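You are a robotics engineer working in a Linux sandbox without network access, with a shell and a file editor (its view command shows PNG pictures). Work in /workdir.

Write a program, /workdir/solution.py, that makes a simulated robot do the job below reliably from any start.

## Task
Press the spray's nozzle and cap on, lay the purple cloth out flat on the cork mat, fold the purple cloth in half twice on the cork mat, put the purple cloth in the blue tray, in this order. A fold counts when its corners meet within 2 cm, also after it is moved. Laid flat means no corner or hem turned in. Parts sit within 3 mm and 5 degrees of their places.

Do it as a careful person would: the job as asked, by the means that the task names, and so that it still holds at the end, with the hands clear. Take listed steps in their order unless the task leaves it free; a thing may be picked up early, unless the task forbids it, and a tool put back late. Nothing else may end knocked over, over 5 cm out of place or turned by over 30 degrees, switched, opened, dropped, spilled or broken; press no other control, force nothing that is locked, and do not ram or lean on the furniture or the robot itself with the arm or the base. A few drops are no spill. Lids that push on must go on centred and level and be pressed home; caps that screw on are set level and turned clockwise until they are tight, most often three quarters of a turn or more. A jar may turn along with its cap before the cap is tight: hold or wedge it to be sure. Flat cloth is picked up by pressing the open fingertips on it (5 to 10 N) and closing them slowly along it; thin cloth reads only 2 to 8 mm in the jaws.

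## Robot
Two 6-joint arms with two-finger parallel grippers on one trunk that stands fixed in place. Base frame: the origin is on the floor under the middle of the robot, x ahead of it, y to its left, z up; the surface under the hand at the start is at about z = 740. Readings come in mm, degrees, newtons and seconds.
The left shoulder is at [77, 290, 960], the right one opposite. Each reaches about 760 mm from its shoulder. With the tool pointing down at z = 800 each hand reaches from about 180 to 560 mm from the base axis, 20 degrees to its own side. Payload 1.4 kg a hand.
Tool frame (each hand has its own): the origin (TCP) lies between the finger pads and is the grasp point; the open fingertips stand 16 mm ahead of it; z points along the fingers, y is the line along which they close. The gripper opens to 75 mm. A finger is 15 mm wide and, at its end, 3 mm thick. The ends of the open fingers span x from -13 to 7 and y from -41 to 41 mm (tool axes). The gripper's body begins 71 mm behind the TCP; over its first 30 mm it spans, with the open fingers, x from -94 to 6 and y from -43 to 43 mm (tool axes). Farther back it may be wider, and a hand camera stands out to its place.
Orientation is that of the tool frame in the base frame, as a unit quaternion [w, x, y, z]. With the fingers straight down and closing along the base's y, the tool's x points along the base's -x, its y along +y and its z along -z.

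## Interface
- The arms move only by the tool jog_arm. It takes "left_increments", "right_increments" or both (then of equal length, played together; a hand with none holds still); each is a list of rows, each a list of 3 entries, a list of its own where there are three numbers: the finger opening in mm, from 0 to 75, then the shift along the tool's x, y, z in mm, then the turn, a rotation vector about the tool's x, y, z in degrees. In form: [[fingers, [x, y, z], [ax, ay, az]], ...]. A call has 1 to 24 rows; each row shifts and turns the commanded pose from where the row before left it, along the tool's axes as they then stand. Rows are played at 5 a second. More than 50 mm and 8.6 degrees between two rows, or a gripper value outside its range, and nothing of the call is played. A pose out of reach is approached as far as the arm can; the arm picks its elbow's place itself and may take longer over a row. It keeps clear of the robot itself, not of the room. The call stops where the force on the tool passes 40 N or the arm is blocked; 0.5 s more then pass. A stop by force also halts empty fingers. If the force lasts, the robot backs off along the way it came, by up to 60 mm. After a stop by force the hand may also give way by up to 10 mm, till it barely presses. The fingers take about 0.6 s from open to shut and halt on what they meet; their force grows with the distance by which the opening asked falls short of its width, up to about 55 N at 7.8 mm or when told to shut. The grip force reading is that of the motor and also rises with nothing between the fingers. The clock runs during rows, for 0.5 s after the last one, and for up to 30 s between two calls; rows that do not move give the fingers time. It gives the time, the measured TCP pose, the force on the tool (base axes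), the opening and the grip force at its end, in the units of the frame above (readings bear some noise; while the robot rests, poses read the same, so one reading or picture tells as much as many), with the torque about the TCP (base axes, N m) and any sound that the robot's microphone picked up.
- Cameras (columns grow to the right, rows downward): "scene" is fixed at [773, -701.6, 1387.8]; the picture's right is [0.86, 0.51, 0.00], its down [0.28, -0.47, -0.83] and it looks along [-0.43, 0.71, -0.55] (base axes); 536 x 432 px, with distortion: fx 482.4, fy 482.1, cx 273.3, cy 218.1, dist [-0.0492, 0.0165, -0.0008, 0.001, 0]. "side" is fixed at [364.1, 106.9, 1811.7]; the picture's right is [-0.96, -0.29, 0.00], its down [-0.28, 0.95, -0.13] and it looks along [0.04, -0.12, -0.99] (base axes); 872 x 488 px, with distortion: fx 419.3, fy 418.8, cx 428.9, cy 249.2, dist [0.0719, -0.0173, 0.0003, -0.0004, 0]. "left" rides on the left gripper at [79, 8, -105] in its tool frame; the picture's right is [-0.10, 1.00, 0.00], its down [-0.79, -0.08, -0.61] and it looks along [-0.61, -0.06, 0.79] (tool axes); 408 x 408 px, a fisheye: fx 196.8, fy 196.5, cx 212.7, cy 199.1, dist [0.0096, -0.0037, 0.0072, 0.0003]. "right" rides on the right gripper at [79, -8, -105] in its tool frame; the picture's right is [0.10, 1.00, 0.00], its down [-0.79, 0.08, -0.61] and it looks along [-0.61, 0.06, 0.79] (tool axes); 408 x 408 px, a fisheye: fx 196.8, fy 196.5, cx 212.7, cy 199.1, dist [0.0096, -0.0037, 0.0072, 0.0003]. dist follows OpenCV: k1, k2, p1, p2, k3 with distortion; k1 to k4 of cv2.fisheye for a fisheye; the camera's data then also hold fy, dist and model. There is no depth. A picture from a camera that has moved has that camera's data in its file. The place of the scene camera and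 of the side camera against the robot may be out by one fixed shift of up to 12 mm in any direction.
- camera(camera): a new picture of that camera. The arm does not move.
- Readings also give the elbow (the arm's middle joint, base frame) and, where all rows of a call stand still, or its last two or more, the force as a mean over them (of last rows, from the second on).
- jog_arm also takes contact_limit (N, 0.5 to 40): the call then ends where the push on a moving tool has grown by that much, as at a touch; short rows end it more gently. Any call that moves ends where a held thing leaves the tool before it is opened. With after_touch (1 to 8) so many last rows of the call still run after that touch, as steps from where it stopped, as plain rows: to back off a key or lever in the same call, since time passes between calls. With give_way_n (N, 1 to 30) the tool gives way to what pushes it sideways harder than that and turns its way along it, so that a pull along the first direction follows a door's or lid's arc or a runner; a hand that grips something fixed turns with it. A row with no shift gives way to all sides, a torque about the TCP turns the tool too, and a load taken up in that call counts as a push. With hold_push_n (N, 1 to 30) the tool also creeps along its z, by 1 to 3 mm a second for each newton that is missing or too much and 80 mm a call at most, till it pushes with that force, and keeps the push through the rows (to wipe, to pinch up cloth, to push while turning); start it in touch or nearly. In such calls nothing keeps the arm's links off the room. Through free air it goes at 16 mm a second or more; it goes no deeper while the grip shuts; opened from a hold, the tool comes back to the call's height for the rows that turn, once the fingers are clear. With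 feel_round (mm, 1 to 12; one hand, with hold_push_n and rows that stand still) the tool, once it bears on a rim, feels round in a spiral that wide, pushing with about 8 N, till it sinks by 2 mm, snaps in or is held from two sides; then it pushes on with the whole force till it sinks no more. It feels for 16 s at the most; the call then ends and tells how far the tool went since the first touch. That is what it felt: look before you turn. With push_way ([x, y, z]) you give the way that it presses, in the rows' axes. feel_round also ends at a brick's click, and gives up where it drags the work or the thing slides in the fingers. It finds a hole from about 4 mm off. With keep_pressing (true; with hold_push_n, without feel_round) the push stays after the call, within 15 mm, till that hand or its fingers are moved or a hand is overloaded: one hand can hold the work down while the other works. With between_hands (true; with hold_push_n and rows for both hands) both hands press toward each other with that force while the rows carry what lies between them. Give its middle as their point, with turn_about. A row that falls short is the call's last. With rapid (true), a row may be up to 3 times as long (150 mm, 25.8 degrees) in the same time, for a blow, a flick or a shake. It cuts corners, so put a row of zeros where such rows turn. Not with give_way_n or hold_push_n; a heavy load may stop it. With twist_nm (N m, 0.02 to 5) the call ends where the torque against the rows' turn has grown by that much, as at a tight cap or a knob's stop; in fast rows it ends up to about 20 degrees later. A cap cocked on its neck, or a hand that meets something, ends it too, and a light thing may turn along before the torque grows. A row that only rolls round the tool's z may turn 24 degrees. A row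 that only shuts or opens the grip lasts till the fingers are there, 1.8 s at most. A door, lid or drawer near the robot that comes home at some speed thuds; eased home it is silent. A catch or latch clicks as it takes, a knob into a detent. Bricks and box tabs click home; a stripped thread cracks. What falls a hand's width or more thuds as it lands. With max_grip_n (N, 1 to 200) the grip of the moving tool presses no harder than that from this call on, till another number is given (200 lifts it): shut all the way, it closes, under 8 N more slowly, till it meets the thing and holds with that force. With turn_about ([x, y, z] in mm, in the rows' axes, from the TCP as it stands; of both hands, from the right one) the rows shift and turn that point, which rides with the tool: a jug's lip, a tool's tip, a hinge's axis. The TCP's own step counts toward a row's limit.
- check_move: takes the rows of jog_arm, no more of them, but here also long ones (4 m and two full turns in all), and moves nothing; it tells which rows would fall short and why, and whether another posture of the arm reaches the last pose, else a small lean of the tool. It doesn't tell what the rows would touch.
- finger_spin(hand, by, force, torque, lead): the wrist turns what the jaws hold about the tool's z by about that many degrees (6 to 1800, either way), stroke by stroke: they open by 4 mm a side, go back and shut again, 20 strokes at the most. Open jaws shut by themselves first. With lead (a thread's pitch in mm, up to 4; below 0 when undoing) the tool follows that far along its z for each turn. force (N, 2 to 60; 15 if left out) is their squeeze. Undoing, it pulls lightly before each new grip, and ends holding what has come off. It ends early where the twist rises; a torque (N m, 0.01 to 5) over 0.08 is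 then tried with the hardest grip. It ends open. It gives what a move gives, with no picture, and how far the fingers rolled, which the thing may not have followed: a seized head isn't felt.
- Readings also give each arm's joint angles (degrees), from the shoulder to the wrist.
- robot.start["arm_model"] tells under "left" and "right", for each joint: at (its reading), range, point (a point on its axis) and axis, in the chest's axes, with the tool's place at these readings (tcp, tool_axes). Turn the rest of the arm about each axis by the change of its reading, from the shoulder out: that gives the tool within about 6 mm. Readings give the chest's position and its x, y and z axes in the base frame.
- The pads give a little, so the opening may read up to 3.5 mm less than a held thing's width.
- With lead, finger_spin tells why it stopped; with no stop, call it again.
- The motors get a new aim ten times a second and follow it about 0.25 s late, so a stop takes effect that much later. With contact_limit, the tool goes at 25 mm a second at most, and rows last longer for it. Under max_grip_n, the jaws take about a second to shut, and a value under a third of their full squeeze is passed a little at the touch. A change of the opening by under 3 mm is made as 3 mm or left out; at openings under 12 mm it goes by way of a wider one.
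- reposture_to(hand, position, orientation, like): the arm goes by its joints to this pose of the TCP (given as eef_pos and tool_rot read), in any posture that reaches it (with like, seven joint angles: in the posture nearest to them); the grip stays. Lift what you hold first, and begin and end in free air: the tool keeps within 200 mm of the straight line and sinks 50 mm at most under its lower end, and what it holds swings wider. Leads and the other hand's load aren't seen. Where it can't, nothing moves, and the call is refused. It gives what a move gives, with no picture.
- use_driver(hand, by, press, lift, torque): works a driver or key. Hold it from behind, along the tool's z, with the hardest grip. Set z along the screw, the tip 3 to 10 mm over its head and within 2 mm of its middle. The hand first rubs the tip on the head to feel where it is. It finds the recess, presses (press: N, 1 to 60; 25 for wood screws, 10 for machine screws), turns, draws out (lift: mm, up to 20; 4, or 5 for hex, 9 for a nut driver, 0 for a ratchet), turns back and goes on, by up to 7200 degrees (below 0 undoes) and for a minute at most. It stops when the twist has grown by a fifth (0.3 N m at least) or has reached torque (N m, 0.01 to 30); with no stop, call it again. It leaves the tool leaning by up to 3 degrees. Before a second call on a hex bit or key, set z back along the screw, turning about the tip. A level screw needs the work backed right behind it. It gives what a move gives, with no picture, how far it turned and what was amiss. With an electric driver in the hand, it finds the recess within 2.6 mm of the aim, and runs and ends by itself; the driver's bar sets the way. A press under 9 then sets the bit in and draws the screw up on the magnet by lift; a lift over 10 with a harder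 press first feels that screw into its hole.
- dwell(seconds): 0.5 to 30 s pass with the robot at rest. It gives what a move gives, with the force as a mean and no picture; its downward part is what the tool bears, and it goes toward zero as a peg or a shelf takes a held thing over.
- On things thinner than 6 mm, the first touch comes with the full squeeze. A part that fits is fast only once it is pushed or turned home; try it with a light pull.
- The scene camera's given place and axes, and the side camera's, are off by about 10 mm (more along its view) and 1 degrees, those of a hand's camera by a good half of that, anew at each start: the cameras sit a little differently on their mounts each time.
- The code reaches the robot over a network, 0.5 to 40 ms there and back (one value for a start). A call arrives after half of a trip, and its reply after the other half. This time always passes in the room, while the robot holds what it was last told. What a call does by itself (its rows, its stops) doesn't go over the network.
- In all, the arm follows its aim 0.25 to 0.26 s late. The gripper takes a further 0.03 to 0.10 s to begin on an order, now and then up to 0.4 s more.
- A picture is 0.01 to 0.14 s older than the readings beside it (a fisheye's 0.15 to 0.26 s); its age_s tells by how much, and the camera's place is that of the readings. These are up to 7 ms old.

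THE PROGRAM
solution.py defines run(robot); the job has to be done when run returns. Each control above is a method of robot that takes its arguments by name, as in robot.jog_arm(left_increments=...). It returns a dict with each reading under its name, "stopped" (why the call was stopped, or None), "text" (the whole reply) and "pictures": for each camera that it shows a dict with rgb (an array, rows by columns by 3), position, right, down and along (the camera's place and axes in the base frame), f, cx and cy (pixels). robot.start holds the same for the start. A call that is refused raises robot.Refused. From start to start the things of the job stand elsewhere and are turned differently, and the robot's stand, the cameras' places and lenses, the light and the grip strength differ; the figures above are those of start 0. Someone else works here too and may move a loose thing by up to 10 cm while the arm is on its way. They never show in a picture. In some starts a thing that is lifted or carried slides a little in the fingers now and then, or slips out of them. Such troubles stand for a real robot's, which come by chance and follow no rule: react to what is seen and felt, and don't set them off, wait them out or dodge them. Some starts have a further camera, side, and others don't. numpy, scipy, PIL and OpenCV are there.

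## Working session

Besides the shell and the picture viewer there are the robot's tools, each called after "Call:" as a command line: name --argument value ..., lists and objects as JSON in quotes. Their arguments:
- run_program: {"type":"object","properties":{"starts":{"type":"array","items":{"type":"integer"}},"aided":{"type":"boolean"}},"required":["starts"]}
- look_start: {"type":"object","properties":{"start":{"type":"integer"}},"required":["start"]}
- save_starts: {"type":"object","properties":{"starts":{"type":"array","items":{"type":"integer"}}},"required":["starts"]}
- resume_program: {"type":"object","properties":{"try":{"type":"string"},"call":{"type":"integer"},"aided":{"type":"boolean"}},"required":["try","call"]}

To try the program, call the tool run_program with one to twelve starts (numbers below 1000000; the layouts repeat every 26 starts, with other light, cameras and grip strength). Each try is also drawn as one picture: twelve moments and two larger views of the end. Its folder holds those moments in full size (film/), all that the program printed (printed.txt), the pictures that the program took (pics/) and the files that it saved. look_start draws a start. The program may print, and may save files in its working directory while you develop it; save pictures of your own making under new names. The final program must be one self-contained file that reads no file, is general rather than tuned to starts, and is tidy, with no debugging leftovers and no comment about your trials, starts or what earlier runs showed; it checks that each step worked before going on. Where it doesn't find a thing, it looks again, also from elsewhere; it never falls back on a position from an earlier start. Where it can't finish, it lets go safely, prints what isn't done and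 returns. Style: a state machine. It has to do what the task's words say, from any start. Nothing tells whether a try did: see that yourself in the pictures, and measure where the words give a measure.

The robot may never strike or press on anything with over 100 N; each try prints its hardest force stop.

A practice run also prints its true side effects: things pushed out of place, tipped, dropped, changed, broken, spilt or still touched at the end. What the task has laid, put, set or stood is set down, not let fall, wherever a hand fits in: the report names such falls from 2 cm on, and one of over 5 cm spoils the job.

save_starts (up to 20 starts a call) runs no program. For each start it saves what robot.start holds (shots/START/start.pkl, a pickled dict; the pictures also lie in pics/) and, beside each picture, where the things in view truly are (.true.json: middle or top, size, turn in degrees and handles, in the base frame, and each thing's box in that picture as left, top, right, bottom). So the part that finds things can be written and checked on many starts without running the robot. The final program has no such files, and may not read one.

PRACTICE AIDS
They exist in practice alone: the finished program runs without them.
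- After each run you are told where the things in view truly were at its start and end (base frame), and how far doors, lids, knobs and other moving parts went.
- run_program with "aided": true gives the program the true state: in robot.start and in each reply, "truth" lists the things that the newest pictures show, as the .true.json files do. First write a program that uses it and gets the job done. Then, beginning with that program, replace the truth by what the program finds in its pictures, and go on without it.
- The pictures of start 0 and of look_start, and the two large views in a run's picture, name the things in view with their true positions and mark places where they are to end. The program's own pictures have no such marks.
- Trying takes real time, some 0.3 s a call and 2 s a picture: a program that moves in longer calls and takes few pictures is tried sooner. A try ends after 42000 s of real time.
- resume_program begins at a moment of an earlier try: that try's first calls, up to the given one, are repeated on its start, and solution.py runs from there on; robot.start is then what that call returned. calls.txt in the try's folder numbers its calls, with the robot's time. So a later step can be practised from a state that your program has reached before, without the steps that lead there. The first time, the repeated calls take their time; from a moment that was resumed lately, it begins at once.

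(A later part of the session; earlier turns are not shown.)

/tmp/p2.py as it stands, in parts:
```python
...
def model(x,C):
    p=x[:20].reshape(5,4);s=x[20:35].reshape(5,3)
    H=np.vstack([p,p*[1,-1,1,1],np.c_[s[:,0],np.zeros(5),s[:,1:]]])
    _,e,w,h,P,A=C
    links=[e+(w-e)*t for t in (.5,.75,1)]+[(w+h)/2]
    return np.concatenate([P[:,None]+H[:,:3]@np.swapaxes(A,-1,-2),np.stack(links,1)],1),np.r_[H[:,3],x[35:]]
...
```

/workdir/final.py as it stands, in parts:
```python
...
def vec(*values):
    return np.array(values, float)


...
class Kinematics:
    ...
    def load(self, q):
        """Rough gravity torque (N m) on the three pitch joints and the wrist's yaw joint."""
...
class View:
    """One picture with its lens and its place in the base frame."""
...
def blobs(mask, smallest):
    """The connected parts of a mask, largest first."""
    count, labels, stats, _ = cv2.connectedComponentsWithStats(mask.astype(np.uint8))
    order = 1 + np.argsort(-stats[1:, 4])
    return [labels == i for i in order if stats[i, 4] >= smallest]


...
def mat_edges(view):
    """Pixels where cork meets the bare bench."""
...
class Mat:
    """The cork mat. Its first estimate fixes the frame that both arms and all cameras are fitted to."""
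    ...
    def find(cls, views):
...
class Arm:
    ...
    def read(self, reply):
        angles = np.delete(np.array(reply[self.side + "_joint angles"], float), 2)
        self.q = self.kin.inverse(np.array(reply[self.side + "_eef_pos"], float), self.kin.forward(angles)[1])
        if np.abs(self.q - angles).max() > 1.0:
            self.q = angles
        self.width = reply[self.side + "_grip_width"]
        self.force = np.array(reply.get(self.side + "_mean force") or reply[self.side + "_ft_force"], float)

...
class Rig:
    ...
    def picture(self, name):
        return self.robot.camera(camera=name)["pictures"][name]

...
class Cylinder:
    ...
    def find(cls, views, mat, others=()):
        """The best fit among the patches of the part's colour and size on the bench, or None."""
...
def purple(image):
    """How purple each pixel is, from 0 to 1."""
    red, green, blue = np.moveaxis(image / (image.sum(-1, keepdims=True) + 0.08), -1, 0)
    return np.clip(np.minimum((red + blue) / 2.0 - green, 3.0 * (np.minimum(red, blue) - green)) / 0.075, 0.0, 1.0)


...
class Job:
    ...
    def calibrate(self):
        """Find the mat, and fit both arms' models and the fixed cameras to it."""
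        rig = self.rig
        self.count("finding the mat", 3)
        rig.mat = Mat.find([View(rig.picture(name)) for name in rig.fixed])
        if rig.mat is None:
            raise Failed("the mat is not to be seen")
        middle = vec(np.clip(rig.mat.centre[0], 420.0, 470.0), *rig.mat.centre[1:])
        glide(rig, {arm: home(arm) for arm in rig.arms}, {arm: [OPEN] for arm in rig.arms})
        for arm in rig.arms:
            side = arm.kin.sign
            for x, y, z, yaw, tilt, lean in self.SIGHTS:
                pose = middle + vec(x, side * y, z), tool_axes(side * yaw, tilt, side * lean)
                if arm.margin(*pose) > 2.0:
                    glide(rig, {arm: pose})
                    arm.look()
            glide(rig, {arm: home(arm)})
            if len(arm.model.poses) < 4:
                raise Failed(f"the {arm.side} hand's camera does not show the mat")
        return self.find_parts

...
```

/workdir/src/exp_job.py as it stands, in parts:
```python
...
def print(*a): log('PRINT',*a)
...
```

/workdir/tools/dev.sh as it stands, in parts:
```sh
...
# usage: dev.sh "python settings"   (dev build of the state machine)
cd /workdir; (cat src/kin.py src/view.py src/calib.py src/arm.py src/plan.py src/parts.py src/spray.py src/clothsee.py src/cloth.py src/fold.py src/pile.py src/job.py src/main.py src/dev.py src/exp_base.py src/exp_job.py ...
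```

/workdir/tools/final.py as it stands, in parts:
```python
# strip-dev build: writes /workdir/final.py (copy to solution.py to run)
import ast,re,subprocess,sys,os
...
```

View /workdir/view/a.png

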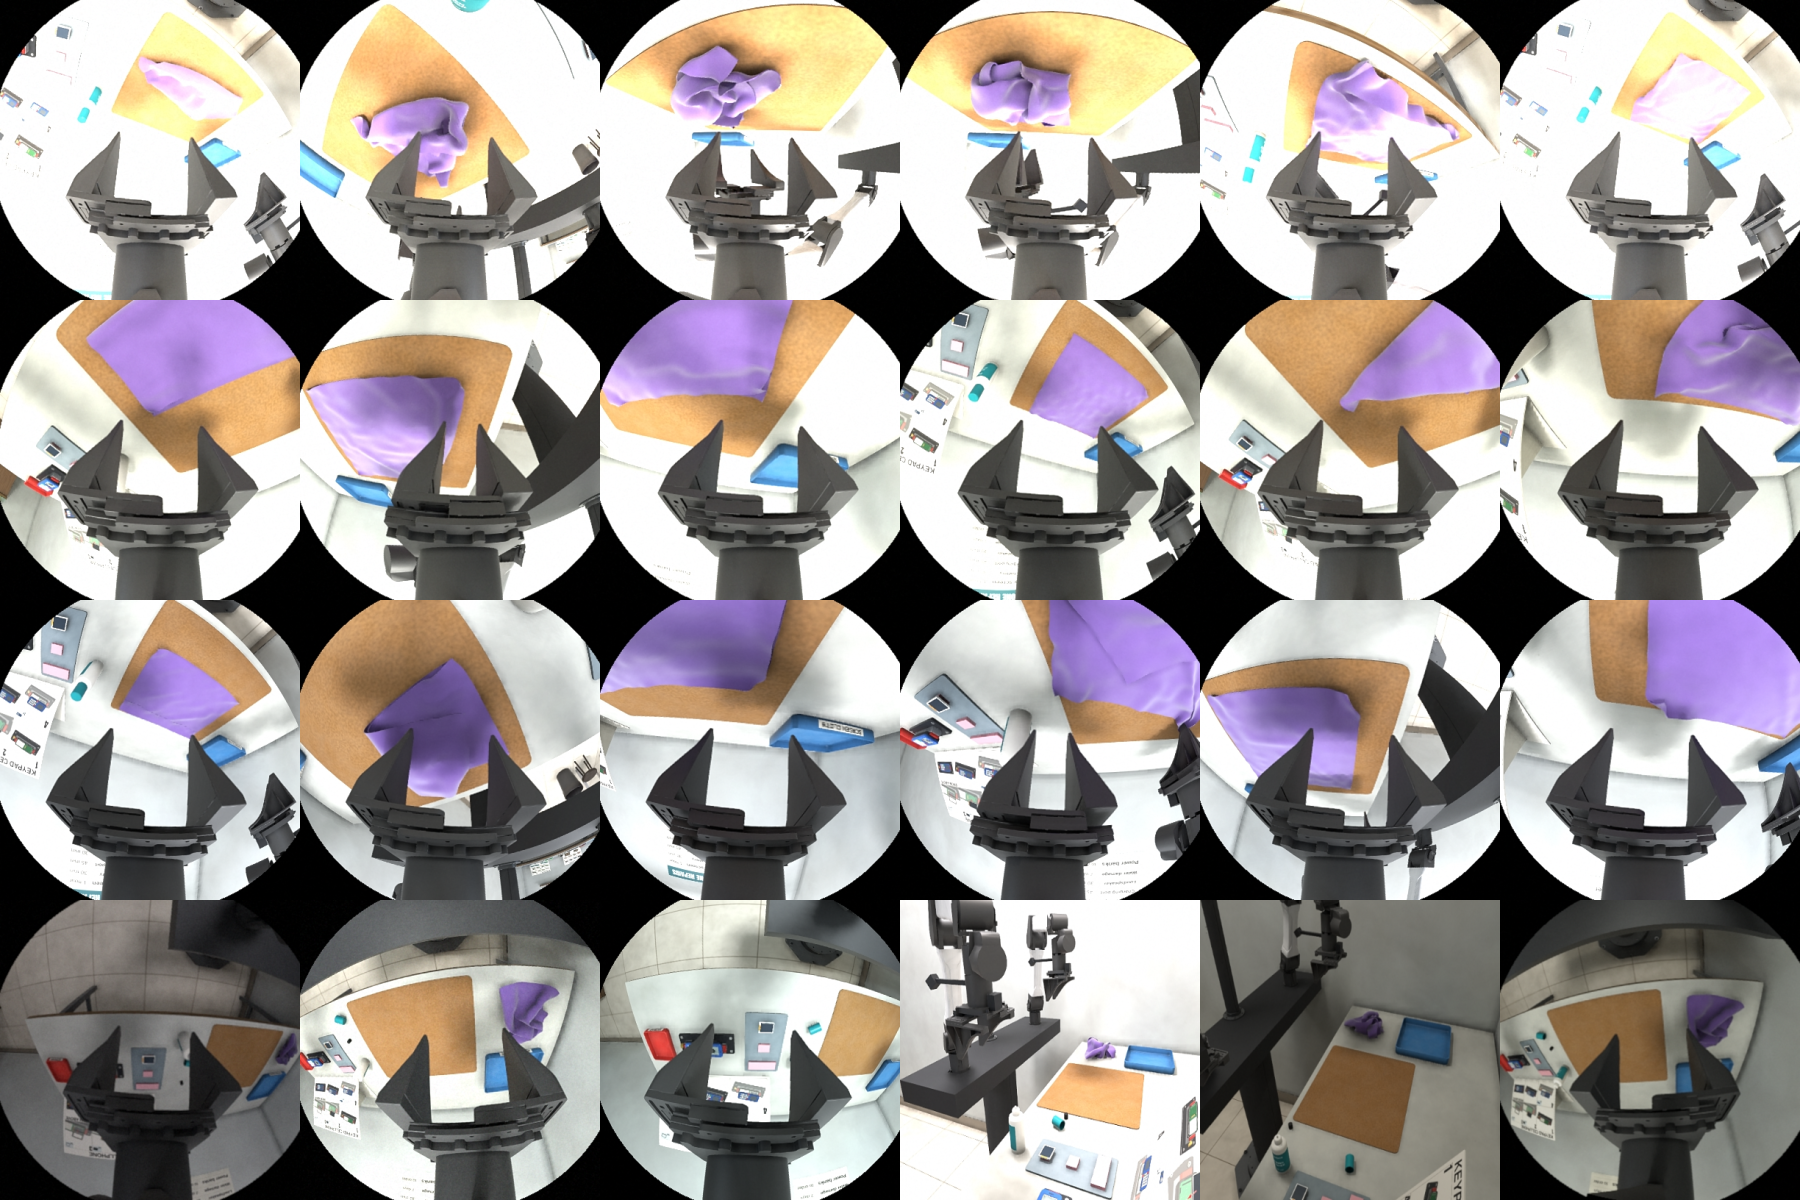

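```bash
cd /workdir; cat src/fold.py; grep -n "purple(\|bare(\|balanced(" src/{kin,view,calib,arm,plan,parts,spray,clothsee,cloth,fold,pile,job,main}.py
```

```text
# ---------------------------------------------------------------- folding and stowing
# For a fold, corners are taken by their edges, led over an arc and laid on the other corners.

class Hold:
    """A corner of the cloth, from which one edge runs along a way and the other to a side.

    To take it, one finger pins the cloth at a depth and an inset while the other rakes the edge that lies across the way toward it.
    The hand's yaw is chosen so that it can afterwards come back by a turn."""

    DEPTH, INSET, OUTSIDE = 21.0, 14.0, 10.0

    def __init__(self, corner, way, side, depth=DEPTH, inset=INSET, turn=0.0):
        self.corner, self.way, self.side = corner, way, side
        self.depth, self.inset, self.turn = depth, inset, turn

    @classmethod
    def on(cls, quad, way, side, *place):
        """The hold at that corner of a quadrangle whose edges run nearest to a way and a side."""
        axis = np.abs(unit(quad.ways) @ way).argmax() % 2
        line = unit(quad.ways[axis] - quad.ways[axis + 2])
        way = line * np.sign(line @ way)
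        side = np.cross(UP, way) * np.sign(np.cross(UP, way) @ side)
        return cls(quad.corners[(quad.corners @ (way + side)).argmin()], way, side, *place)

    @property
    def pin(self):
        return self.corner + self.way * self.depth + self.side * self.inset

    def grid(self, onward, aside, z=MAT_Z + 2.0):
        """Points at distances from the corner; rows run along the way."""
        return at_height(self.corner, z) + onward[:, None, None] * self.way + aside[None, :, None] * self.side

    def sight(self, views, sideways=True, reach=70.0):
        """Put the corner where views show it, within reach of where it was taken to be."""
        steps = np.arange(-reach, reach + 20.0)
        grid = self.grid(steps, steps)
        cloth, ground = (np.max([view.sample(kind(view.image), grid) for view in views], axis=0) for kind in (purple, bare))
        patches = blobs(ndimage.binary_opening((cloth > 0.5) & (ground < 0.5), iterations=2), 400)
        if not patches:
            raise Failed("the cloth's corner is not to be seen")
        cells = np.argwhere(patches[0])
        tip, edges = cells[cells.sum(1).argmin()], []
        for axis in (0, 1):
            lines = np.arange(tip[1 - axis] + 6, min(tip[1 - axis] + 30, len(steps)))
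            edges.append(np.median(patches[0].argmax(axis)[lines]) if len(lines) else tip[axis])
        onward, aside = (tip + edges) / 2.0 + steps[0] - 0.5
        self.corner = self.corner + onward * self.way + aside * self.side * sideways
        tag(views[-1], 'corner'); log('   corner', ints([onward, aside]), at_corner(self))


def rake_postures(holds):
    """Postures with level jaws that close along the holds' ways."""
    tilts = np.arange(-35.0, 56.0, 2.5)
    options = {arm: np.vstack([tool_axes(np.full_like(tilts, heading(hold.way) + turn), tilts) for turn in (-90.0, 90.0)])
               for arm, hold in holds.items()}
    yaws = {arm: heading(-options[arm][..., 0]) for arm in holds}
    spots = {arm: hold.pin - hold.way * hold.depth * 0.7 for arm, hold in holds.items()}
    costs = {arm: np.tile((tilts - 12.0) ** 2 / 40.0, 2) + 0.2 * np.abs(wrap(yaws[arm] - outward(arm, hold.pin)))
             + 1000.0 * (np.abs(wrap(yaws[arm] - hold.turn + arm.kin.sign * 25.0)) > 105.0)
             + 1000.0 * (arm.rig.tray.beside(spots[arm]) < 28.0) for arm, hold in holds.items()}
    return spots, *best_postures(spots, options, costs, (0.0, 60.0))


def slide(rig, holds, postures, openings, push, clear, dip, leads):
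    """Press the fingertips down from a clear height, one on each pin, and slide the other, a dip lower, through openings.

    The hand leads against the finger's friction, and presses less where the jaws are nearly shut."""
    def pose(arm, opening, height, ahead=0.0, share=1.0):
        way = holds[arm].way
        axes = from_rotvec(np.cross(way, UP) * np.degrees(share * dip / max(opening, 16.0))) @ postures[arm]
        return tip_pose(holds[arm].pin + way * (ahead - opening / 2.0) + UP * (height - dip / 2.0), axes)

    def command(arm, goal, force):
        give = arm.kin.deflection(arm.q, arm.LINK_GIVE + arm.MOTOR_GIVE) * -force
        (point, axes), (aim, aim_axes) = hovers[arm], arm.aimed
        return goal[0] + aim - point + give[:3], from_rotvec(give[3:]) @ aim_axes @ axes.T @ goal[1]

    hovers = {arm: pose(arm, openings[0], clear) for arm in holds}
    rig.play({arm: path(arm.aimed, hovers[arm], 15.0) + [None] for arm in holds}, dict.fromkeys(holds, openings[:1]))
    for _ in range(2):
        settle(rig, hovers)
    rows = [(openings[0], height, 0.0, 1.0, 0.0) for height in np.arange(clear - 7.0, 3.0, -7.0)]
    rows += [(openings[0], 2.0, 0.0, 1.0, push * share) for share in (0.0, 0.5, 1.0, 1.0, 1.0)]
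    for k, opening in enumerate(openings[1:]):
        share = np.interp(opening, (4.0, 16.0), (0.25, 1.0))
        rows.append((opening, 2.0, leads[0] * min(k + 1, 3) * share + leads[1] * min(k + 1, 6) / 6.0, share, push * share))
    rows += rows[-1:] * 3
    poses, done = {arm: [command(arm, pose(arm, *row[:4]), row[4]) for row in rows] for arm in holds}, 0
    while done < len(rows):
        done += slip_row(rig.play({arm: poses[arm][done:] for arm in holds}, dict.fromkeys(holds, [row[0] for row in rows[done:]]),
                                  exact=True, max_grip_n=200.0)) or len(rows)
    log('   rake', [(arm.side[0], h.depth, yt(postures[arm]), ints(rot(2, -heading(h.way)) @ (tip_of(arm.pose) - h.pin)), arm.width, round(arm.force[2])) for arm, h in holds.items()])


def take(rig, seen, holds, layers=1):
    """Look at corners from close by, take them and lift them a little. A hand that gets nothing tries again, farther in."""
    push, dip, leads, slack = (7.0, 1.3, (2.0, 0.0), 0.0) if layers == 1 else (20.0, 1.6, (3.0, 4.0), 8.0)
    empty = holds
    for views in (seen.views, [], []):
        spots, postures, cost = rake_postures(empty)
        if cost > 1000.0:
            raise Failed("the cloth's corners are out of reach")
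        for arm, view in hover(rig, seen, spots, postures).items():
            holds[arm].sight(views + [view], bool(views), 28.0 if views else 45.0)
        openings = np.linspace(max(hold.depth for hold in empty.values()) + Hold.OUTSIDE, SHUT, 10)
        slide(rig, empty, postures, openings, push, 14.0, dip, leads)
        rig.play({arm: path(arm.pose, (arm.point + UP * 14.0 + hold.way * slack, arm.axes)) for arm, hold in empty.items()})
        held('taken', holds)
        empty = {arm: hold for arm, hold in holds.items() if arm not in holding(rig, FIRM)}
        if not empty:
            return
        for arm, hold in empty.items():
            arm.fingers(30.0, 3)
            hold.depth += 4.0
    raise Failed("the fingers did not get the cloth")


def let_fall(rig, ways, opening, heights, sweep=0.0):
    """Open the jaws forward along ways, level them, and sweep on, so that the rear finger lays the held edges over.

    The heights, over the mat, are that of the sweep and the least for the front finger."""
    plans = {}
    for arm, way in ways.items():
        start, first = tip_of(arm.aimed), arm.aimed[1]
        front = first[:, 1] * np.sign(first[:, 1] @ way)
        lean = -np.degrees(np.arcsin(front[2]))
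        rows = [(width, 0.0, 0.0) for width in np.linspace(SHUT, opening, 5)[1:]] + [(opening, share, 0.0) for share in (0.25, 0.5, 0.75, 1.0)]
        rows += [(opening, 1.0, onward) for onward in np.linspace(0.0, sweep, 7)[1:]] * (sweep > 0.0)
        plans[arm] = []
        for width, share, onward in rows:
            turn = leaning(np.eye(3), way, -share * np.clip(lean, 0.0, 33.0))
            reach = turn @ front * width
            rear = max(start[2] + share * (MAT_Z + heights[0] - start[2]) * (sweep > 0.0), MAT_Z + heights[1] - reach[2])
            plans[arm].append(tip_pose(at_height(start, rear) + way * onward + reach / 2.0, turn @ first))
    rig.play(plans, dict.fromkeys(ways, [row[0] for row in rows]))
    rise(rig, list(ways), UP * 50.0)


def put_back(rig, arm, hold):
    """Lay a corner down where it was taken."""
    rig.play({arm: path(arm.aimed, tip_pose(hold.pin + UP * 10.0, arm.aimed[1]), 12.0)})
    let_fall(rig, {arm: -hold.way}, 24.0, (0.0, 0.0))
    lying('put', {arm: hold})


def take_pair(rig, seen, hold):
    """Take two corners that lie on each other with the right hand. The left hand's camera shows if the lower one stays behind."""
    arm = rig.right
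    for _ in range(3):
        take(rig, seen, {arm: hold}, 2)
        rise(rig, [arm], UP * 30.0 + hold.way * 16.0)
        glide(rig, {rig.left: (hold.corner + vec(-60.0, 200.0, 190.0), tool_axes(-50.0, 15.0))})
        view, spots = rig.left.glimpse(), hold.grid(np.arange(14.0, 36.0), np.arange(6.0, 26.0))
        cloth, ground = (np.mean(view.sample(kind(view.image), spots) > 0.5) for kind in (purple, bare))
        lying('far', {arm: Hold.on(Quad(seen), -hold.way, hold.side, 0.)}, False); tag(view, 'under'); log('   under', round(float(cloth), 2), round(float(ground), 2)); held('lifted', {arm: hold})
        if arm in holding(rig) and arm.width > 1.95 and ground >= cloth:
            return
        put_back(rig, arm, hold)
        hold.depth += 2.0
    raise Failed("the fingers did not get both layers")


def leaning(axes, way, degrees):
    """A posture leaned so that the hand's body leads along a way."""
    return from_rotvec(np.cross(UP, way) * degrees) @ axes


def lay_on(rig, goals, tips, opening, heights, sweep):
    """Bring the fingertips exactly to points before the goals, and let the held corners fall on these."""
    settle(rig, {arm: tip_pose(tip, arm.aimed[1]) for arm, tip in tips.items()})
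    lying('down', goals, False)
    let_fall(rig, {arm: -goal.way for arm, goal in goals.items()}, opening, heights, sweep)
    lying('laid', goals, False)


def fold_away(rig, holds, goals, pull):
    """Draw the cloth nearer by its held near corners, and lay these on the far ones.

    Where the hands cannot come back far enough, they do the rest of the pull by rising."""
    def go(starts, ends, stages, step=16.0):
        """Stages are shares of the ways from starts to ends, heights and leans."""
        carry(rig, {arm: [starts[arm] + (ends[arm] - starts[arm]) * share + UP * height for share, height, _ in stages] for arm in holds},
              {arm: [leaning(postures[arm], -back, lean) for *_, lean in stages] for arm in holds}, step)

    def ends():
        return {arm: goal.pin - goal.way * 2.0 + goal.side * (4.0 if arm is rig.left else -5.5) for arm, goal in goals.items()}

    postures = {arm: tool_axes(heading(-arm.axes[:, 0]), 12.0) for arm in holds}
    first = {arm: at_height(tip_of(arm.pose), MAT_Z) for arm in holds}
    back = -sum(hold.way for hold in holds.values()) / 2.0
    level = np.clip(min(point[0] for point in first.values()) - 235.0, 0.0, pull)
    nearest, starts = ({arm: point + back * length for arm, point in first.items()} for length in (level, pull))
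    top = max(22.0, np.sqrt((pull - level) * 310.0))
    go(first, nearest, [(0.03, 22.0, 0.0), (0.35, 22.0, 0.0), (0.7, 22.0, 0.0), (1.0, 22.0, 0.0), (1.0, top, 0.0)], 14.0)
    for goal in goals.values():
        goal.corner = goal.corner + back * max(pull - 15.0, 0.0)
    held('pulled', holds); lying('far', goals, False)
    arc = [(0.04, 35.0, 0.0), (0.22, 70.0, 0.0), (0.46, 112.0, 0.0), (0.66, 92.0, 0.0)]
    go(starts, ends(), [stage for stage in arc if stage[0] * 250.0 > pull - level])
    for arm, goal in goals.items():
        goal.sight([arm.glimpse()])
    go(starts, ends(), [(0.76, 68.0, 0.0), (0.9, 34.0, 15.0), (1.0, 11.0, 15.0)], 10.0)
    lay_on(rig, goals, {arm: end + UP * 11.0 for arm, end in ends().items()}, 22.0, (9.0, 5.0), 24.0)


# Stages of the second fold: the hand's bearing from the crease, its height, its share of the first distance, its turn, lean and added tilt.
SWING = [(20, 65, 0.97, -5, 5, -5), (45, 90, 0.97, -20, 10, -10), (70, 75, 0.98, -35, 15, -15), (90, 58, 0.98, -45, 20, -15),
         (110, 50, 0.98, -45, 25, -15), (130, 46, 0.98, -35, 30, -15), (150, 42, 0.98, -22, 35, -15), (168, 32, 0.99, -8, 40, -15),
         (180, 15, 1.0, 0, 40, -15)]


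def fold_across(rig, hold, goal):
    """Lay the held end of the once folded cloth on its other end.

    The hand swings low and wide about the loose end of the new crease, so that the rest of the flap rolls over after it.
    The less room it has to lean at the end, the farther the corners fall from it, so it stops short."""
    arm = rig.right
    start, first = at_height(tip_of(arm.pose), MAT_Z), np.degrees(np.arcsin(-arm.axes[2, 0]))
    _, height, _, _, lean, tilt = SWING[-1]
    less = np.arange(0.0, 51.0, 5.0)
    last = np.array([leaning(tool_axes(heading(hold.way) + 90.0, first + tilt), hold.way, lean - each) for each in less])
    most = lean - less[(strain(arm, *tip_pose(goal.pin + UP * height, last)) + 2.0 * less).argmin()]
    log('   lean', most)
    middle = (start + goal.pin + goal.way * ((lean - most) / 7.0 - 1.5) - goal.side * 2.5) / 2.0
    points, postures = [], []
    for bearing, height, share, turn, lean, tilt in SWING:
        level = np.sqrt(share ** 2 - ((height - 14.0) / norm(start - middle)) ** 2)
        points.append(middle + rot(2, bearing) @ (start - middle) * level + UP * height)
        postures.append(rot(2, turn) @ leaning(tool_axes(heading(hold.way) + 90.0, first + tilt), hold.way, min(lean, most)))
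    carry(rig, {arm: points}, {arm: postures}, 13.0)
    both('arc', arm, hold, goal, postures[-1])
    lay_on(rig, {arm: goal}, {arm: points[-1]}, 18.0, (12.0, 8.0), 26.0)


def over_tray(rig, sights):
    """Views by the left hand's camera from places (x, y from the mat's middle) and yaws, one after the other."""
    for x, y, yaw in sights:
        pose = vec(min(rig.mat.centre[0], 500.0) + x, rig.mat.centre[1] + y, 1000.0), tool_axes(yaw, 35.0)
        glide(rig, {rig.left: pose, rig.right: home(rig.right)}, {rig.left: [OPEN]})
        yield rig.left.look()


def find_tray(rig):
    """Place the tray by the left hand's camera and the fixed ones, from as many places as it takes."""
    views = [view for view in map(rig.look, rig.fixed) if view.placed]
    for view in over_tray(rig, [(0.0, 260.0, 15.0), (-60.0, 300.0, 0.0), (20.0, 150.0, 40.0)]):
        views.append(view)
        tray = Tray.find([view], rig.mat) or Tray.find(views, rig.mat)
        if tray is not None:
            return tray
    raise Failed("the tray is not to be seen")


def take_apex(rig, seen, arm, misses):
    """Take the twice folded cloth by the corner where its creases meet, the more firmly after misses. Returns the way that it points."""
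    corner, inside, outside = Hold.on(Quad(seen), along(0.0), along(-90.0), 0.0), 24.0 + 4.0 * misses, 16.0
    way = -unit(corner.way + corner.side)
    apex = seen.points[(seen.points @ way).argmax()]
    _, postures, cost = rake_postures({arm: Hold(apex, -way, corner.side, inside, 0.0, 70.0)})
    if cost > 1000.0:
        raise Failed("the folded cloth is out of reach")
    tips = {arm: apex - way * (inside - outside) / 2.0}
    hover(rig, seen, tips, postures)
    lower(rig, tips, postures, inside + outside, 26.0, 2)
    stack('before', arm)
    stroke(rig, {arm: -way * ((inside + outside) / 2.0 + 3.0)}, (inside + outside, SHUT), 8.0 + 2.0 * misses)
    check_grip(rig, [arm], inside + outside)
    stack('rake', arm)
    return way


def tow(rig, arm, way):
    """Draw the folded cloth by its apex over the tray's corner, and lay it down inside.

    It trails in line with its diagonal, so that no layer is pulled askew. Returns the bearing that its loose corners end at."""
    start, stages = tip_of(arm.aimed), []
    for x, y, z in ((-185, -228, 26), (-128, -140, 52), (-60, -38, 52), (-10, 33, 42), (20, 74, 30)):
        stages.append(at_height(rig.tray.centre, MAT_Z) + rig.tray.axes @ vec(min(x, 746.0 - rig.tray.centre[0]), y, z))
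    track = np.array(waypoints([start, start + along(heading(way) - 50.0) * 40.0 + UP * 22.0] + stages, 5.0))
    turns = [heading(way)]
    for step in np.diff(track, axis=0):
        turns.append(turns[-1] + np.degrees(np.cross(along(turns[-1]), step)[2] / 125.0))
    yaws = np.maximum(np.array(turns) - 90.0, np.interp(rig.tray.local(track)[:, 1], (-200.0, -20.0, 70.0), (-60.0, -22.0, 0.0)))
    tilts = np.clip((norm((track - arm.kin.base)[:, :2]) - 470.0) / 4.2, 12.0, 52.0)
    wishes = np.array([tool_axes(yaw, tilt) @ rot(2, yaw + 90.0 - turn) for yaw, tilt, turn in zip(yaws, tilts, turns)])
    picks = np.arange(len(track))[::-8][::-1]
    log('   turns', ints(np.array(turns)[picks]), ints(yaws[picks]))
    for part in np.split(picks, np.searchsorted(rig.tray.local(track[picks])[:, 1], (-130.0, -10.0))):
        carry(rig, {arm: track[part]}, {arm: wishes[part]}, 14.0)
        stack('tow', arm, wishes[part[-1]])
    let_fall(rig, {arm: along(90.0)}, 16.0, (0.0, 5.0))
    stack('free', arm)
    return turns[-1] - 180.0
src/view.py:8:        self.image = balanced(np.asarray(picture["rgb"]))
src/calib.py:10:def balanced(rgb):
src/clothsee.py:8:def purple(image):
src/clothsee.py:14:def bare(image):
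src/clothsee.py:16:    return (1.0 - purple(image)) * ((image.max(-1) > 0.55) | (image[..., 0] > 1.5 * image[..., 2] + 0.05))
src/cloth.py:53:        missing = np.mean(seen.plan.of(view, bare(view.image), MAT_Z + 2.0)[near] > 0.5)
src/pile.py:19:    cloth = ndimage.binary_opening(view.sample(purple(view.image), grid) > 0.5)
src/pile.py:20:    hidden = ndimage.binary_opening(~cloth & (view.sample(bare(view.image), grid) < 0.5), iterations=2)
```

```bash
cd /workdir; mkdir -p old29; cp src/*.py old29/; python3 - <<'E'
import re
p='src/calib.py'; s=open(p).read()
s=s.replace('''def balanced(rgb):
    """The picture as floats, scaled so that the grey bench and walls read about 1 in each colour."""
    image = cv2.GaussianBlur(rgb.astype(np.float32), (0, 0), 0.6)
''','''def repainted(image):
    """Where a picture is so bright that cork shows yellow and the cloth on it pink or white, give them their colours back."""
    red, green, blue = np.moveaxis(image, -1, 0)
    burnt, yellow = red > 248.0, np.clip((green - blue) / 80.0, 0.0, 1.0)
    if not blobs(burnt & (green > 215.0) & (yellow > 0.5), 1000):
        return image
    cork = np.any(blobs((red > green - 5.0) & (yellow > 0.5), 300), axis=0)
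    mat = cv2.fillConvexPoly(np.zeros(cork.shape, np.uint8), cv2.convexHull(cv2.findNonZero(cork.astype(np.uint8))), 1)
    pink = ndimage.binary_opening(np.minimum(red, blue) - green > 12.0)
    cloth = ndimage.binary_propagation(pink, mask=burnt & (yellow < 0.5) & (cv2.erode(mat, None) > 0))
    beside = np.where(ndimage.binary_dilation(cloth, iterations=2, mask=mat)[..., None], (190.0, 140.0, 255.0), 255.0)
    paint = beside + yellow[..., None] * (vec(220.0, 155.0, 90.0) - beside)
    return np.where(burnt[..., None], paint, image).astype(np.float32)


def balanced(rgb):
    """The picture as floats, scaled so that the grey bench and walls read about 1 in each colour."""
    image = repainted(cv2.GaussianBlur(rgb.astype(np.float32), (0, 0), 0.6))
''')
open(p,'w').write(s)
p='src/job.py'; s=open(p).read()
s=s.replace("rig.mat = Mat.find([View(rig.picture(name)) for name in rig.fixed])","rig.mat = rig.mat or Mat.find([View(rig.picture(name)) for name in rig.fixed])")
s=s.replace('''        if rig.mat is None:
            return self.calibrate
''','''        if any(len(arm.model.poses) < 4 for arm in rig.arms):
            return self.calibrate
''')
open(p,'w').write(s)
E
tools/py tools/final.py; cat > /tmp/w1.py <<'E'
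import sys,glob,numpy as np,cv2,time,json
from PIL import Image
import importlib.util as U; sp=U.spec_from_file_location("S","/workdir/final.py"); S=U.module_from_spec(sp); sp.loader.exec_module(S)
d='runs/143_start89/pics/'
names=['034_right','037_right','045_right','052_right','445_right','462_right','502_right','801_right','824_right','319_right','413_right','416_right']
rows=[]
for n in names:
    rgb=np.array(Image.open(d+n+'.png').convert('RGB'))
    pic=json.load(open(d+n+'.json')); pic['rgb']=rgb
    t=time.time(); v=S.View(pic); t=time.time()-t
    b=v.image
    o=np.ascontiguousarray(np.clip(b*220,0,255).astype(np.uint8))
    e=S.mat_edges(v)
    for u,w in e: o[int(round(w)),int(round(u))]=(255,0,0)
    c=(S.purple(b)>.5).astype(np.uint8); cv2.drawContours(o,cv2.findContours(c,cv2.RETR_LIST,cv2.CHAIN_APPROX_NONE)[0],-1,(0,120,0),1)
    print(n,len(e),round(t,3))
    rows.append(cv2.resize(np.hstack([rgb,o]),None,fx=0.75,fy=0.75,interpolation=cv2.INTER_AREA))
Image.fromarray(np.vstack([np.hstack(rows[i:i+3]) for i in range(0,12,3)])).save('view/a.png')
for k in (85,98,80):
    n=0; fs=glob.glob(f'runs/143_start{k}/pics/*_right.png')[::4]
    for f in fs:
        im=cv2.GaussianBlur(np.array(Image.open(f).convert('RGB')).astype(np.float32),(0,0),.6); n+=S.repainted(im) is not im
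    print(k,n,len(fs))
E
python3 /tmp/w1.py
```

```text
lines 2470 PAR inlined 0 undefined set()
unused ['__init__']
long lines 1
034_right 189 0.028
037_right 262 0.02
045_right 226 0.02
052_right 173 0.02
445_right 231 0.019
462_right 235 0.02
502_right 366 0.02
801_right 367 0.02
824_right 193 0.021
319_right 126 0.018
413_right 180 0.019
416_right 200 0.019
85 0 29
98 0 27
80 0 32
```

View /workdir/view/a.png

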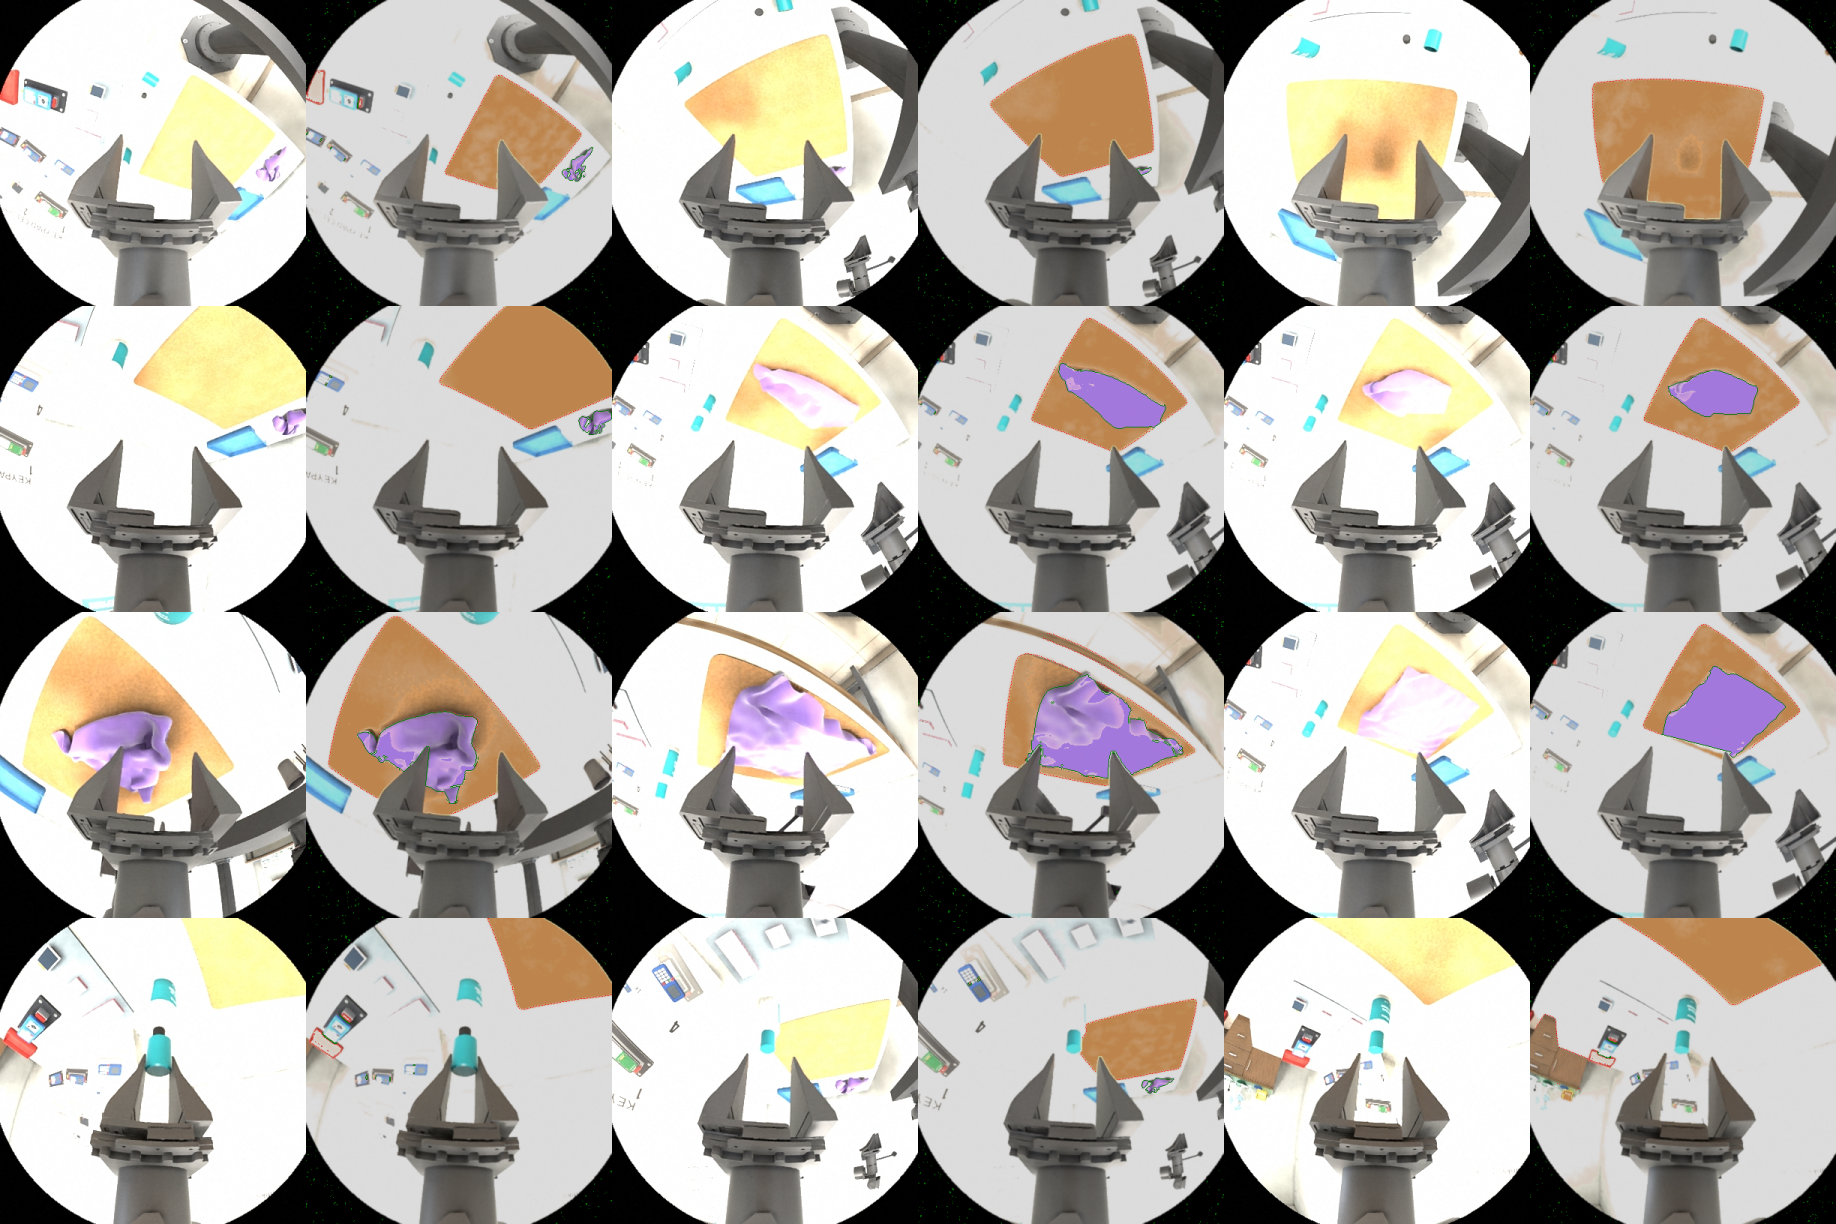

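```bash
cd /workdir; python3 - <<'E'
p='src/calib.py'; s=open(p).read()
a=s.index("    cork = np.any(blobs((red > green - 5.0)"); b=s.index("    cloth = ndimage.binary_propagation")
s=s[:a]+'''    pink = ndimage.binary_opening(np.minimum(red, blue) - green > 8.0)
    tinted = blobs(ndimage.binary_closing(pink | ((red > green - 5.0) & (yellow > 0.4)), iterations=3), 0)[0].astype(np.uint8)
    mat = cv2.fillConvexPoly(tinted, cv2.convexHull(cv2.findNonZero(tinted)), 1)
'''+s[b:]
open(p,'w').write(s)
E
tools/py tools/final.py; python3 /tmp/w1.py | tail -5; grep -h "" /dev/null; for d in runs/143_start*; do echo == $d; grep "APART \|measured\|QUAD fold2\|QUAD tray\|DONE\|STATE stow\|STATE press\|FAILED\|inside" $d/dev.txt | grep -v "nozzle\|cap " | cut -c1-170; done
```

```text
lines 2470 PAR inlined 0 undefined set()
unused ['__init__']
long lines 1
413_right 180 0.023
416_right 200 0.024
85 0 29
98 0 27
80 0 32
== runs/143_start100
[125] STOP jog_arm stopped in row 6 (right hand): the held thing left the tool; the commanded pose is now the measured one
[499] STOP jog_arm stopped in row 1 (right hand): the held thing left the tool; the commanded pose is now the measured one
[597]    QUAD fold2 area 0.3 sides [156.7 147.4 175.1 179.5] gaps [ 9.9  6.5  2.6 24.4] wob 20.0
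[600]    APART [12,14,24]
[601]     PILE measured top 21 DAB-C [-54,23,8] [-56,12,7] [-7,1,12] C [509,-209,744] max 59
[746]    QUAD fold2 area 0.26 sides [149.4 139.7 150.3 167.1] gaps [2.2 7.  2.1 7.1] wob 4.8
[749]    APART [17,18,19]
[750]     PILE measured top 38 DAB-C [-54,15,22] [-68,12,18] [-13,-1,7] C [517,-218,744] max 71
[750] STATE press_corners 1031.9
[766]    QUAD fold2 area 0.26 sides [149.8 139.8 150.  167. ] gaps [2.4 5.8 1.8 6.4] wob 3.9
[769]    APART [15,16,19]
[770]     PILE measured top 38 DAB-C [-55,16,22] [-68,13,18] [-14,0,5] C [518,-219,744] max 71
[770] STATE stow_cloth 1059.1
[800]    QUAD tray area 0.24 sides [156.5 149.1 155.5 143.1] gaps [13.7  0.9 12.7  6.3] wob 9.2
[800]    inside [ 88.5 104.5] [[-73,-112],[69,-48],[45,99],[-94,29]] -124
[803]    APART [18,19,19]
[804]     PILE measured top 43 DAB-C [-13,63,12] [-17,72,17] [-9,11,8] C [664,139,745] max 75
[1000]    QUAD fold2 area 0.27 sides [149.3 151.8 152.4 168.2] gaps [8.1 4.2 6.8 8.6] wob 6.3
[1003]    APART [17,24,24]
[1004]     PILE measured top 34 DAB-C [-58,23,3] [-72,7,9] [-7,3,18] C [517,-226,744] max 72
[1004] STATE press_corners 1417.8
[1020]    QUAD fold2 area 0.27 sides [149.6 151.4 152.6 168.3] gaps [7.7 4.  7.1 9.2] wob 6.0
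[1023]    APART [16,20,20]
[1024]     PILE measured top 34 DAB-C [-58,23,3] [-72,7,9] [-4,0,15] C [517,-226,744] max 72
[1024] STATE stow_cloth 1444.6
[1055]    QUAD tray area 0.28 sides [172.6 146.  144.8 178.3] gaps [14.6  4.2 11.1 20.1] wob 19.1
[1055]    inside [87.7 99.8] [[-71,-103],[92,-46],[55,95],[-89,74]] -125
[1058]    APART [2,8,27]
[1059]     PILE measured top 29 DAB-C [-3,63,3] [-13,71,8] [0,4,14] C [668,145,746] max 72
== runs/143_start103
[429] STOP jog_arm stopped in row 14 (left hand): the held thing left the tool; the commanded pose is now the measured one
[431] STOP jog_arm stopped in row 1 (right hand): the held thing left the tool; the commanded pose is now the measured one
[522]    QUAD fold2 area 0.28 sides [170.2 144.7 166.9 161.9] gaps [22.8  9.   3.5 16.1] wob 21.9
[525]    APART [15,16,19]
[526]     PILE measured top 24 DAB-C [-50,18,11] [-66,-2,1] [-2,-4,1] C [448,-144,750] max 66
[668] STOP jog_arm stopped in row 1 (left hand): the held thing left the tool; the commanded pose is now the measured one
[763] FAILED the fingers did not get both layers 
[923]    QUAD fold2 area 0.28 sides [186.4 136.3 165.8 153.9] gaps [32.2  9.3  1.8 14. ] wob 25.0
[926]    APART [17,26,35]
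[927]     PILE measured top 23 DAB-C [-72,6,10] [-71,-6,-1] [-10,0,9] C [453,-154,751] max 72
[927] STATE press_corners 1300.5
[943]    QUAD fold2 area 0.28 sides [187.8 136.8 165.  154.1] gaps [28.  10.   0.8 13.2] wob 25.3
[946]    APART [5,9,37]
[947]     PILE measured top 23 DAB-C [-72,7,11] [-71,-5,0] [-4,1,6] C [453,-155,750] max 73
== runs/143_start80
[186] STOP jog_arm stopped in row 1 (right hand): the held thing left the tool; the commanded pose is now the measured one
[573] STOP jog_arm stopped in row 1 (left hand): the held thing left the tool; the commanded pose is now the measured one
[693]    QUAD fold2 area 0.29 sides [178.9 144.5 170.8 155.7] gaps [27.  13.4  8.4 16.8] wob 23.1
[696]    APART [15,16,28]
[697]     PILE measured top 25 DAB-C [-54,12,12] [-45,9,6] [12,5,9] C [415,-158,745] max 66
[811] FAILED the fingers did not get the cloth 
[906]    QUAD fold2 area 0.29 sides [179.6 142.5 170.6 163.1] gaps [28.3 11.5  5.1 15.8] wob 25.9
[909]    APART [6,27,29]
[910]     PILE measured top 26 DAB-C [-70,7,10] [-61,9,12] [1,7,4] C [443,-132,749] max 71
[910] STATE press_corners 1313.7
[926]    QUAD fold2 area 0.29 sides [178.6 142.6 169.8 162.1] gaps [27.5 11.9  5.  15.7] wob 25.4
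[929]    APART [7,11,28]
[930]     PILE measured top 26 DAB-C [-70,7,11] [-61,9,13] [1,6,3] C [443,-132,748] max 71
== runs/143_start82
[430] STOP jog_arm stopped in row 14 (right hand): the held thing left the tool; the commanded pose is now the measured one
[430] FAILED the cloth was not carried all the way (stopped in row 14 (right hand): the held thing left the tool; the commanded pose is now the measured one) 
[879]    QUAD fold2 area 0.29 sides [201.6 141.6 158.5 153.4] gaps [26.9 16.   5.1  8.7] wob 20.0
[879]    APART None
[880]     PILE measured top 23 DAB-C [-67,-5,0] [-83,-14,-11] [4,6,-1] C [501,-169,755] max 90
== runs/143_start85
[526] STOP jog_arm stopped in row 1 (right hand): the held thing left the tool; the commanded pose is now the measured one
[563] STOP jog_arm stopped in row 1 (right hand): the held thing left the tool; the commanded pose is now the measured one
[568] FAILED the fingers did not get the cloth 
[662]    QUAD fold2 area 0.29 sides [166.6 149.5 165.  165.8] gaps [ 7.5  9.7 10.6 15.5] wob 11.0
[665]    APART [45,46,46]
[666]     PILE measured top 22 DAB-C [-21,19,5] [-38,-2,8] [20,15,5] C [468,-147,744] max 60
[823]    QUAD fold2 area 0.29 sides [170.2 147.4 170.1 161. ] gaps [18.8  6.5  3.6 20.7] wob 20.1
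[826]    APART [55,56,56]
[827]     PILE measured top 21 DAB-C [-54,11,10] [-68,18,3] [-1,-5,8] C [439,-136,744] max 71
== runs/143_start86
[207] STOP jog_arm stopped in row 7 (right hand): the held thing left the tool; the commanded pose is now the measured one
[553]    QUAD fold2 area 0.28 sides [154.  145.2 166.7 177.2] gaps [ 7.2  5.3  5.2 17.9] wob 16.0
[556]    APART [9,30,30]
[557]     PILE measured top 33 DAB-C [-53,27,16] [-65,16,17] [9,0,14] C [429,-205,744] max 75
[557] STATE press_corners 733.2
[573]    QUAD fold2 area 0.28 sides [155.9 146.5 165.7 176.7] gaps [ 5.9  4.9  5.5 17.5] wob 15.8
[576]    APART [11,25,25]
[577]     PILE measured top 33 DAB-C [-53,27,16] [-65,16,17] [12,-1,12] C [429,-205,744] max 78
[719]    QUAD fold2 area 0.28 sides [158.8 148.  163.1 172.4] gaps [12.2  4.5  3.8 15.9] wob 18.5
[722]    APART [7,13,17]
[723]     PILE measured top 30 DAB-C [-56,26,13] [-44,24,9] [-6,-3,10] C [421,-212,748] max 62
[725] FAILED the left hand did not get over the cloth 
[906] STOP jog_arm stopped in row 1 (left hand): the held thing left the tool; the commanded pose is now the measured one
== runs/143_start87
[470]    QUAD fold2 area 0.27 sides [170.9 142.2 155.9 159.8] gaps [26.9  8.7  2.2 10.7] wob 22.2
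[473]    APART [6,22,22]
[474]     PILE measured top 37 DAB-C [-54,13,7] [-62,12,8] [2,2,1] C [497,-203,746] max 65
[474] STATE press_corners 620.9
[490]    QUAD fold2 area 0.27 sides [171.2 142.1 155.7 160.5] gaps [26.7  8.6  1.1 11.5] wob 22.6
[493]    APART [6,10,20]
[494]     PILE measured top 37 DAB-C [-54,13,7] [-62,12,8] [3,2,1] C [497,-203,746] max 66
[749]    QUAD fold2 area 0.28 sides [169.3 144.1 154.9 160.1] gaps [17.   7.3  1.5  7.1] wob 16.0
[752]    APART [36,36,36]
[753]     PILE measured top 33 DAB-C [-45,12,13] [-67,-5,10] [-15,-3,1] C [519,-181,749] max 67
== runs/143_start89
[47] FAILED the right hand's camera does not show the mat 
== runs/143_start90
[195] STOP jog_arm stopped in row 4 (right hand): the held thing left the tool; the commanded pose is now the measured one
[474] STOP jog_arm stopped in row 15 (left hand): the held thing left the tool; the commanded pose is now the measured one
[661]    QUAD fold2 area 0.28 sides [190.1 143.3 160.9 142.6] gaps [ 8.  16.4  5.3  8.3] wob 19.0
[664]    APART [13,34,39]
[665]     PILE measured top 21 DAB-C [-68,-13,12] [-62,-15,10] [2,0,1] C [465,-148,745] max 72
[665] STATE press_corners 872.7
[681]    QUAD fold2 area 0.28 sides [189.7 142.7 161.  143.9] gaps [ 9.  16.   5.3  8.7] wob 19.7
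[684]    APART [10,15,39]
[685]     PILE measured top 21 DAB-C [-68,-13,13] [-62,-15,11] [3,0,2] C [465,-148,744] max 73
[698] FAILED the fingers did not get the cloth 
[998] STOP jog_arm stopped in row 15 (right hand): the held thing left the tool; the commanded pose is now the measured one
== runs/143_start92
[300] STOP jog_arm stopped in row 14 (left hand): the held thing left the tool; the commanded pose is now the measured one
[356] STOP jog_arm stopped in row 1 (right hand): the held thing left the tool; the commanded pose is now the measured one
[462]    QUAD fold2 area 0.24 sides [148.8 130.2 150.3 157.9] gaps [ 2.2  2.7  4.8 12.1] wob 7.7
[465]    APART [4,8,20]
[466]     PILE measured top 50 DAB-C [-79,5,10] [-92,-1,7] [-4,1,1] C [526,-173,745] max 92
[466] STATE stow_cloth 599.4
[496]    QUAD tray area 0.24 sides [144.1 140.3 167.  141.6] gaps [ 9.8  4.2 13.2  4.4] wob 8.6
[496]    inside [102.2 105.1] [[-14,-114],[106,-35],[52,94],[-90,6]] -124
[499]    APART [16,22,22]
[500]     PILE measured top 43 DAB-C [-50,66,-11] [-69,73,-8] [-7,0,1] C [715,156,765] max 100
[664] STOP jog_arm stopped in row 21 (left hand): the held thing left the tool; the commanded pose is now the measured one
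[664] FAILED the cloth was not carried all the way (stopped in row 21 (left hand): the held thing left the tool; the commanded pose is now the measured one) 
[715] FAILED the fingers did not get the cloth 
[908]    QUAD fold2 area 0.28 sides [174.5 138.1 163.2 160.4] gaps [26.6  8.9  3.3 13.7] wob 22.7
[911]    APART [3,8,23]
[912]     PILE measured top 26 DAB-C [-73,4,8] [-53,4,9] [-1,2,3] C [504,-185,744] max 73
== runs/143_start96
[429] STOP jog_arm stopped in row 1 (left hand): the held thing left the tool; the commanded pose is now the measured one
[508] STOP jog_arm stopped in row 8 (right hand): the held thing left the tool; the commanded pose is now the measured one
[508] FAILED the cloth was not carried all the way (stopped in row 8 (right hand): the held thing left the tool; the commanded pose is now the measured one) 
[583] STOP jog_arm stopped in row 1 (right hand): the held thing left the tool; the commanded pose is now the measured one
[665] STOP jog_arm stopped in row 13 (right hand): the held thing left the tool; the commanded pose is now the measured one
[665] FAILED the cloth was not carried all the way (stopped in row 13 (right hand): the held thing left the tool; the commanded pose is now the measured one) 
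[784] FAILED the fingers did not get the cloth 
[852]    QUAD fold2 area 0.27 sides [168.7 139.1 169.8 151.3] gaps [25.3 12.5  9.7 18.3] wob 24.6
[855]    APART [13,21,21]
[856]     PILE measured top 35 DAB-C [-86,13,20] [-82,-9,15] [-7,9,11] C [436,-100,744] max 89
[856] STATE press_corners 1296.6
[872]    QUAD fold2 area 0.27 sides [167.3 137.7 170.5 154.2] gaps [23.9 11.5  9.  19.1] wob 23.2
[875]    APART [21,23,23]
[876]     PILE measured top 35 DAB-C [-86,13,20] [-82,-9,15] [-6,9,11] C [436,-100,744] max 89
== runs/143_start98
[499]    QUAD fold2 area 0.28 sides [140.4 145.9 175.4 182.1] gaps [ 1.4  4.4  4.3 23.2] wob 13.8
[502]    APART [3,8,28]
[503]     PILE measured top 29 DAB-C [-59,23,1] [-93,113,5] [1,1,1] C [439,-126,747] max 146
[645]    QUAD fold2 area 0.28 sides [186.6 143.5 158.5 153.5] gaps [26.8  9.5  6.2  7.9] wob 22.2
[648]    APART [48,49,49]
[649]     PILE measured top 23 DAB-C [-63,6,22] [-57,0,15] [-2,-1,7] C [445,-101,744] max 67
```

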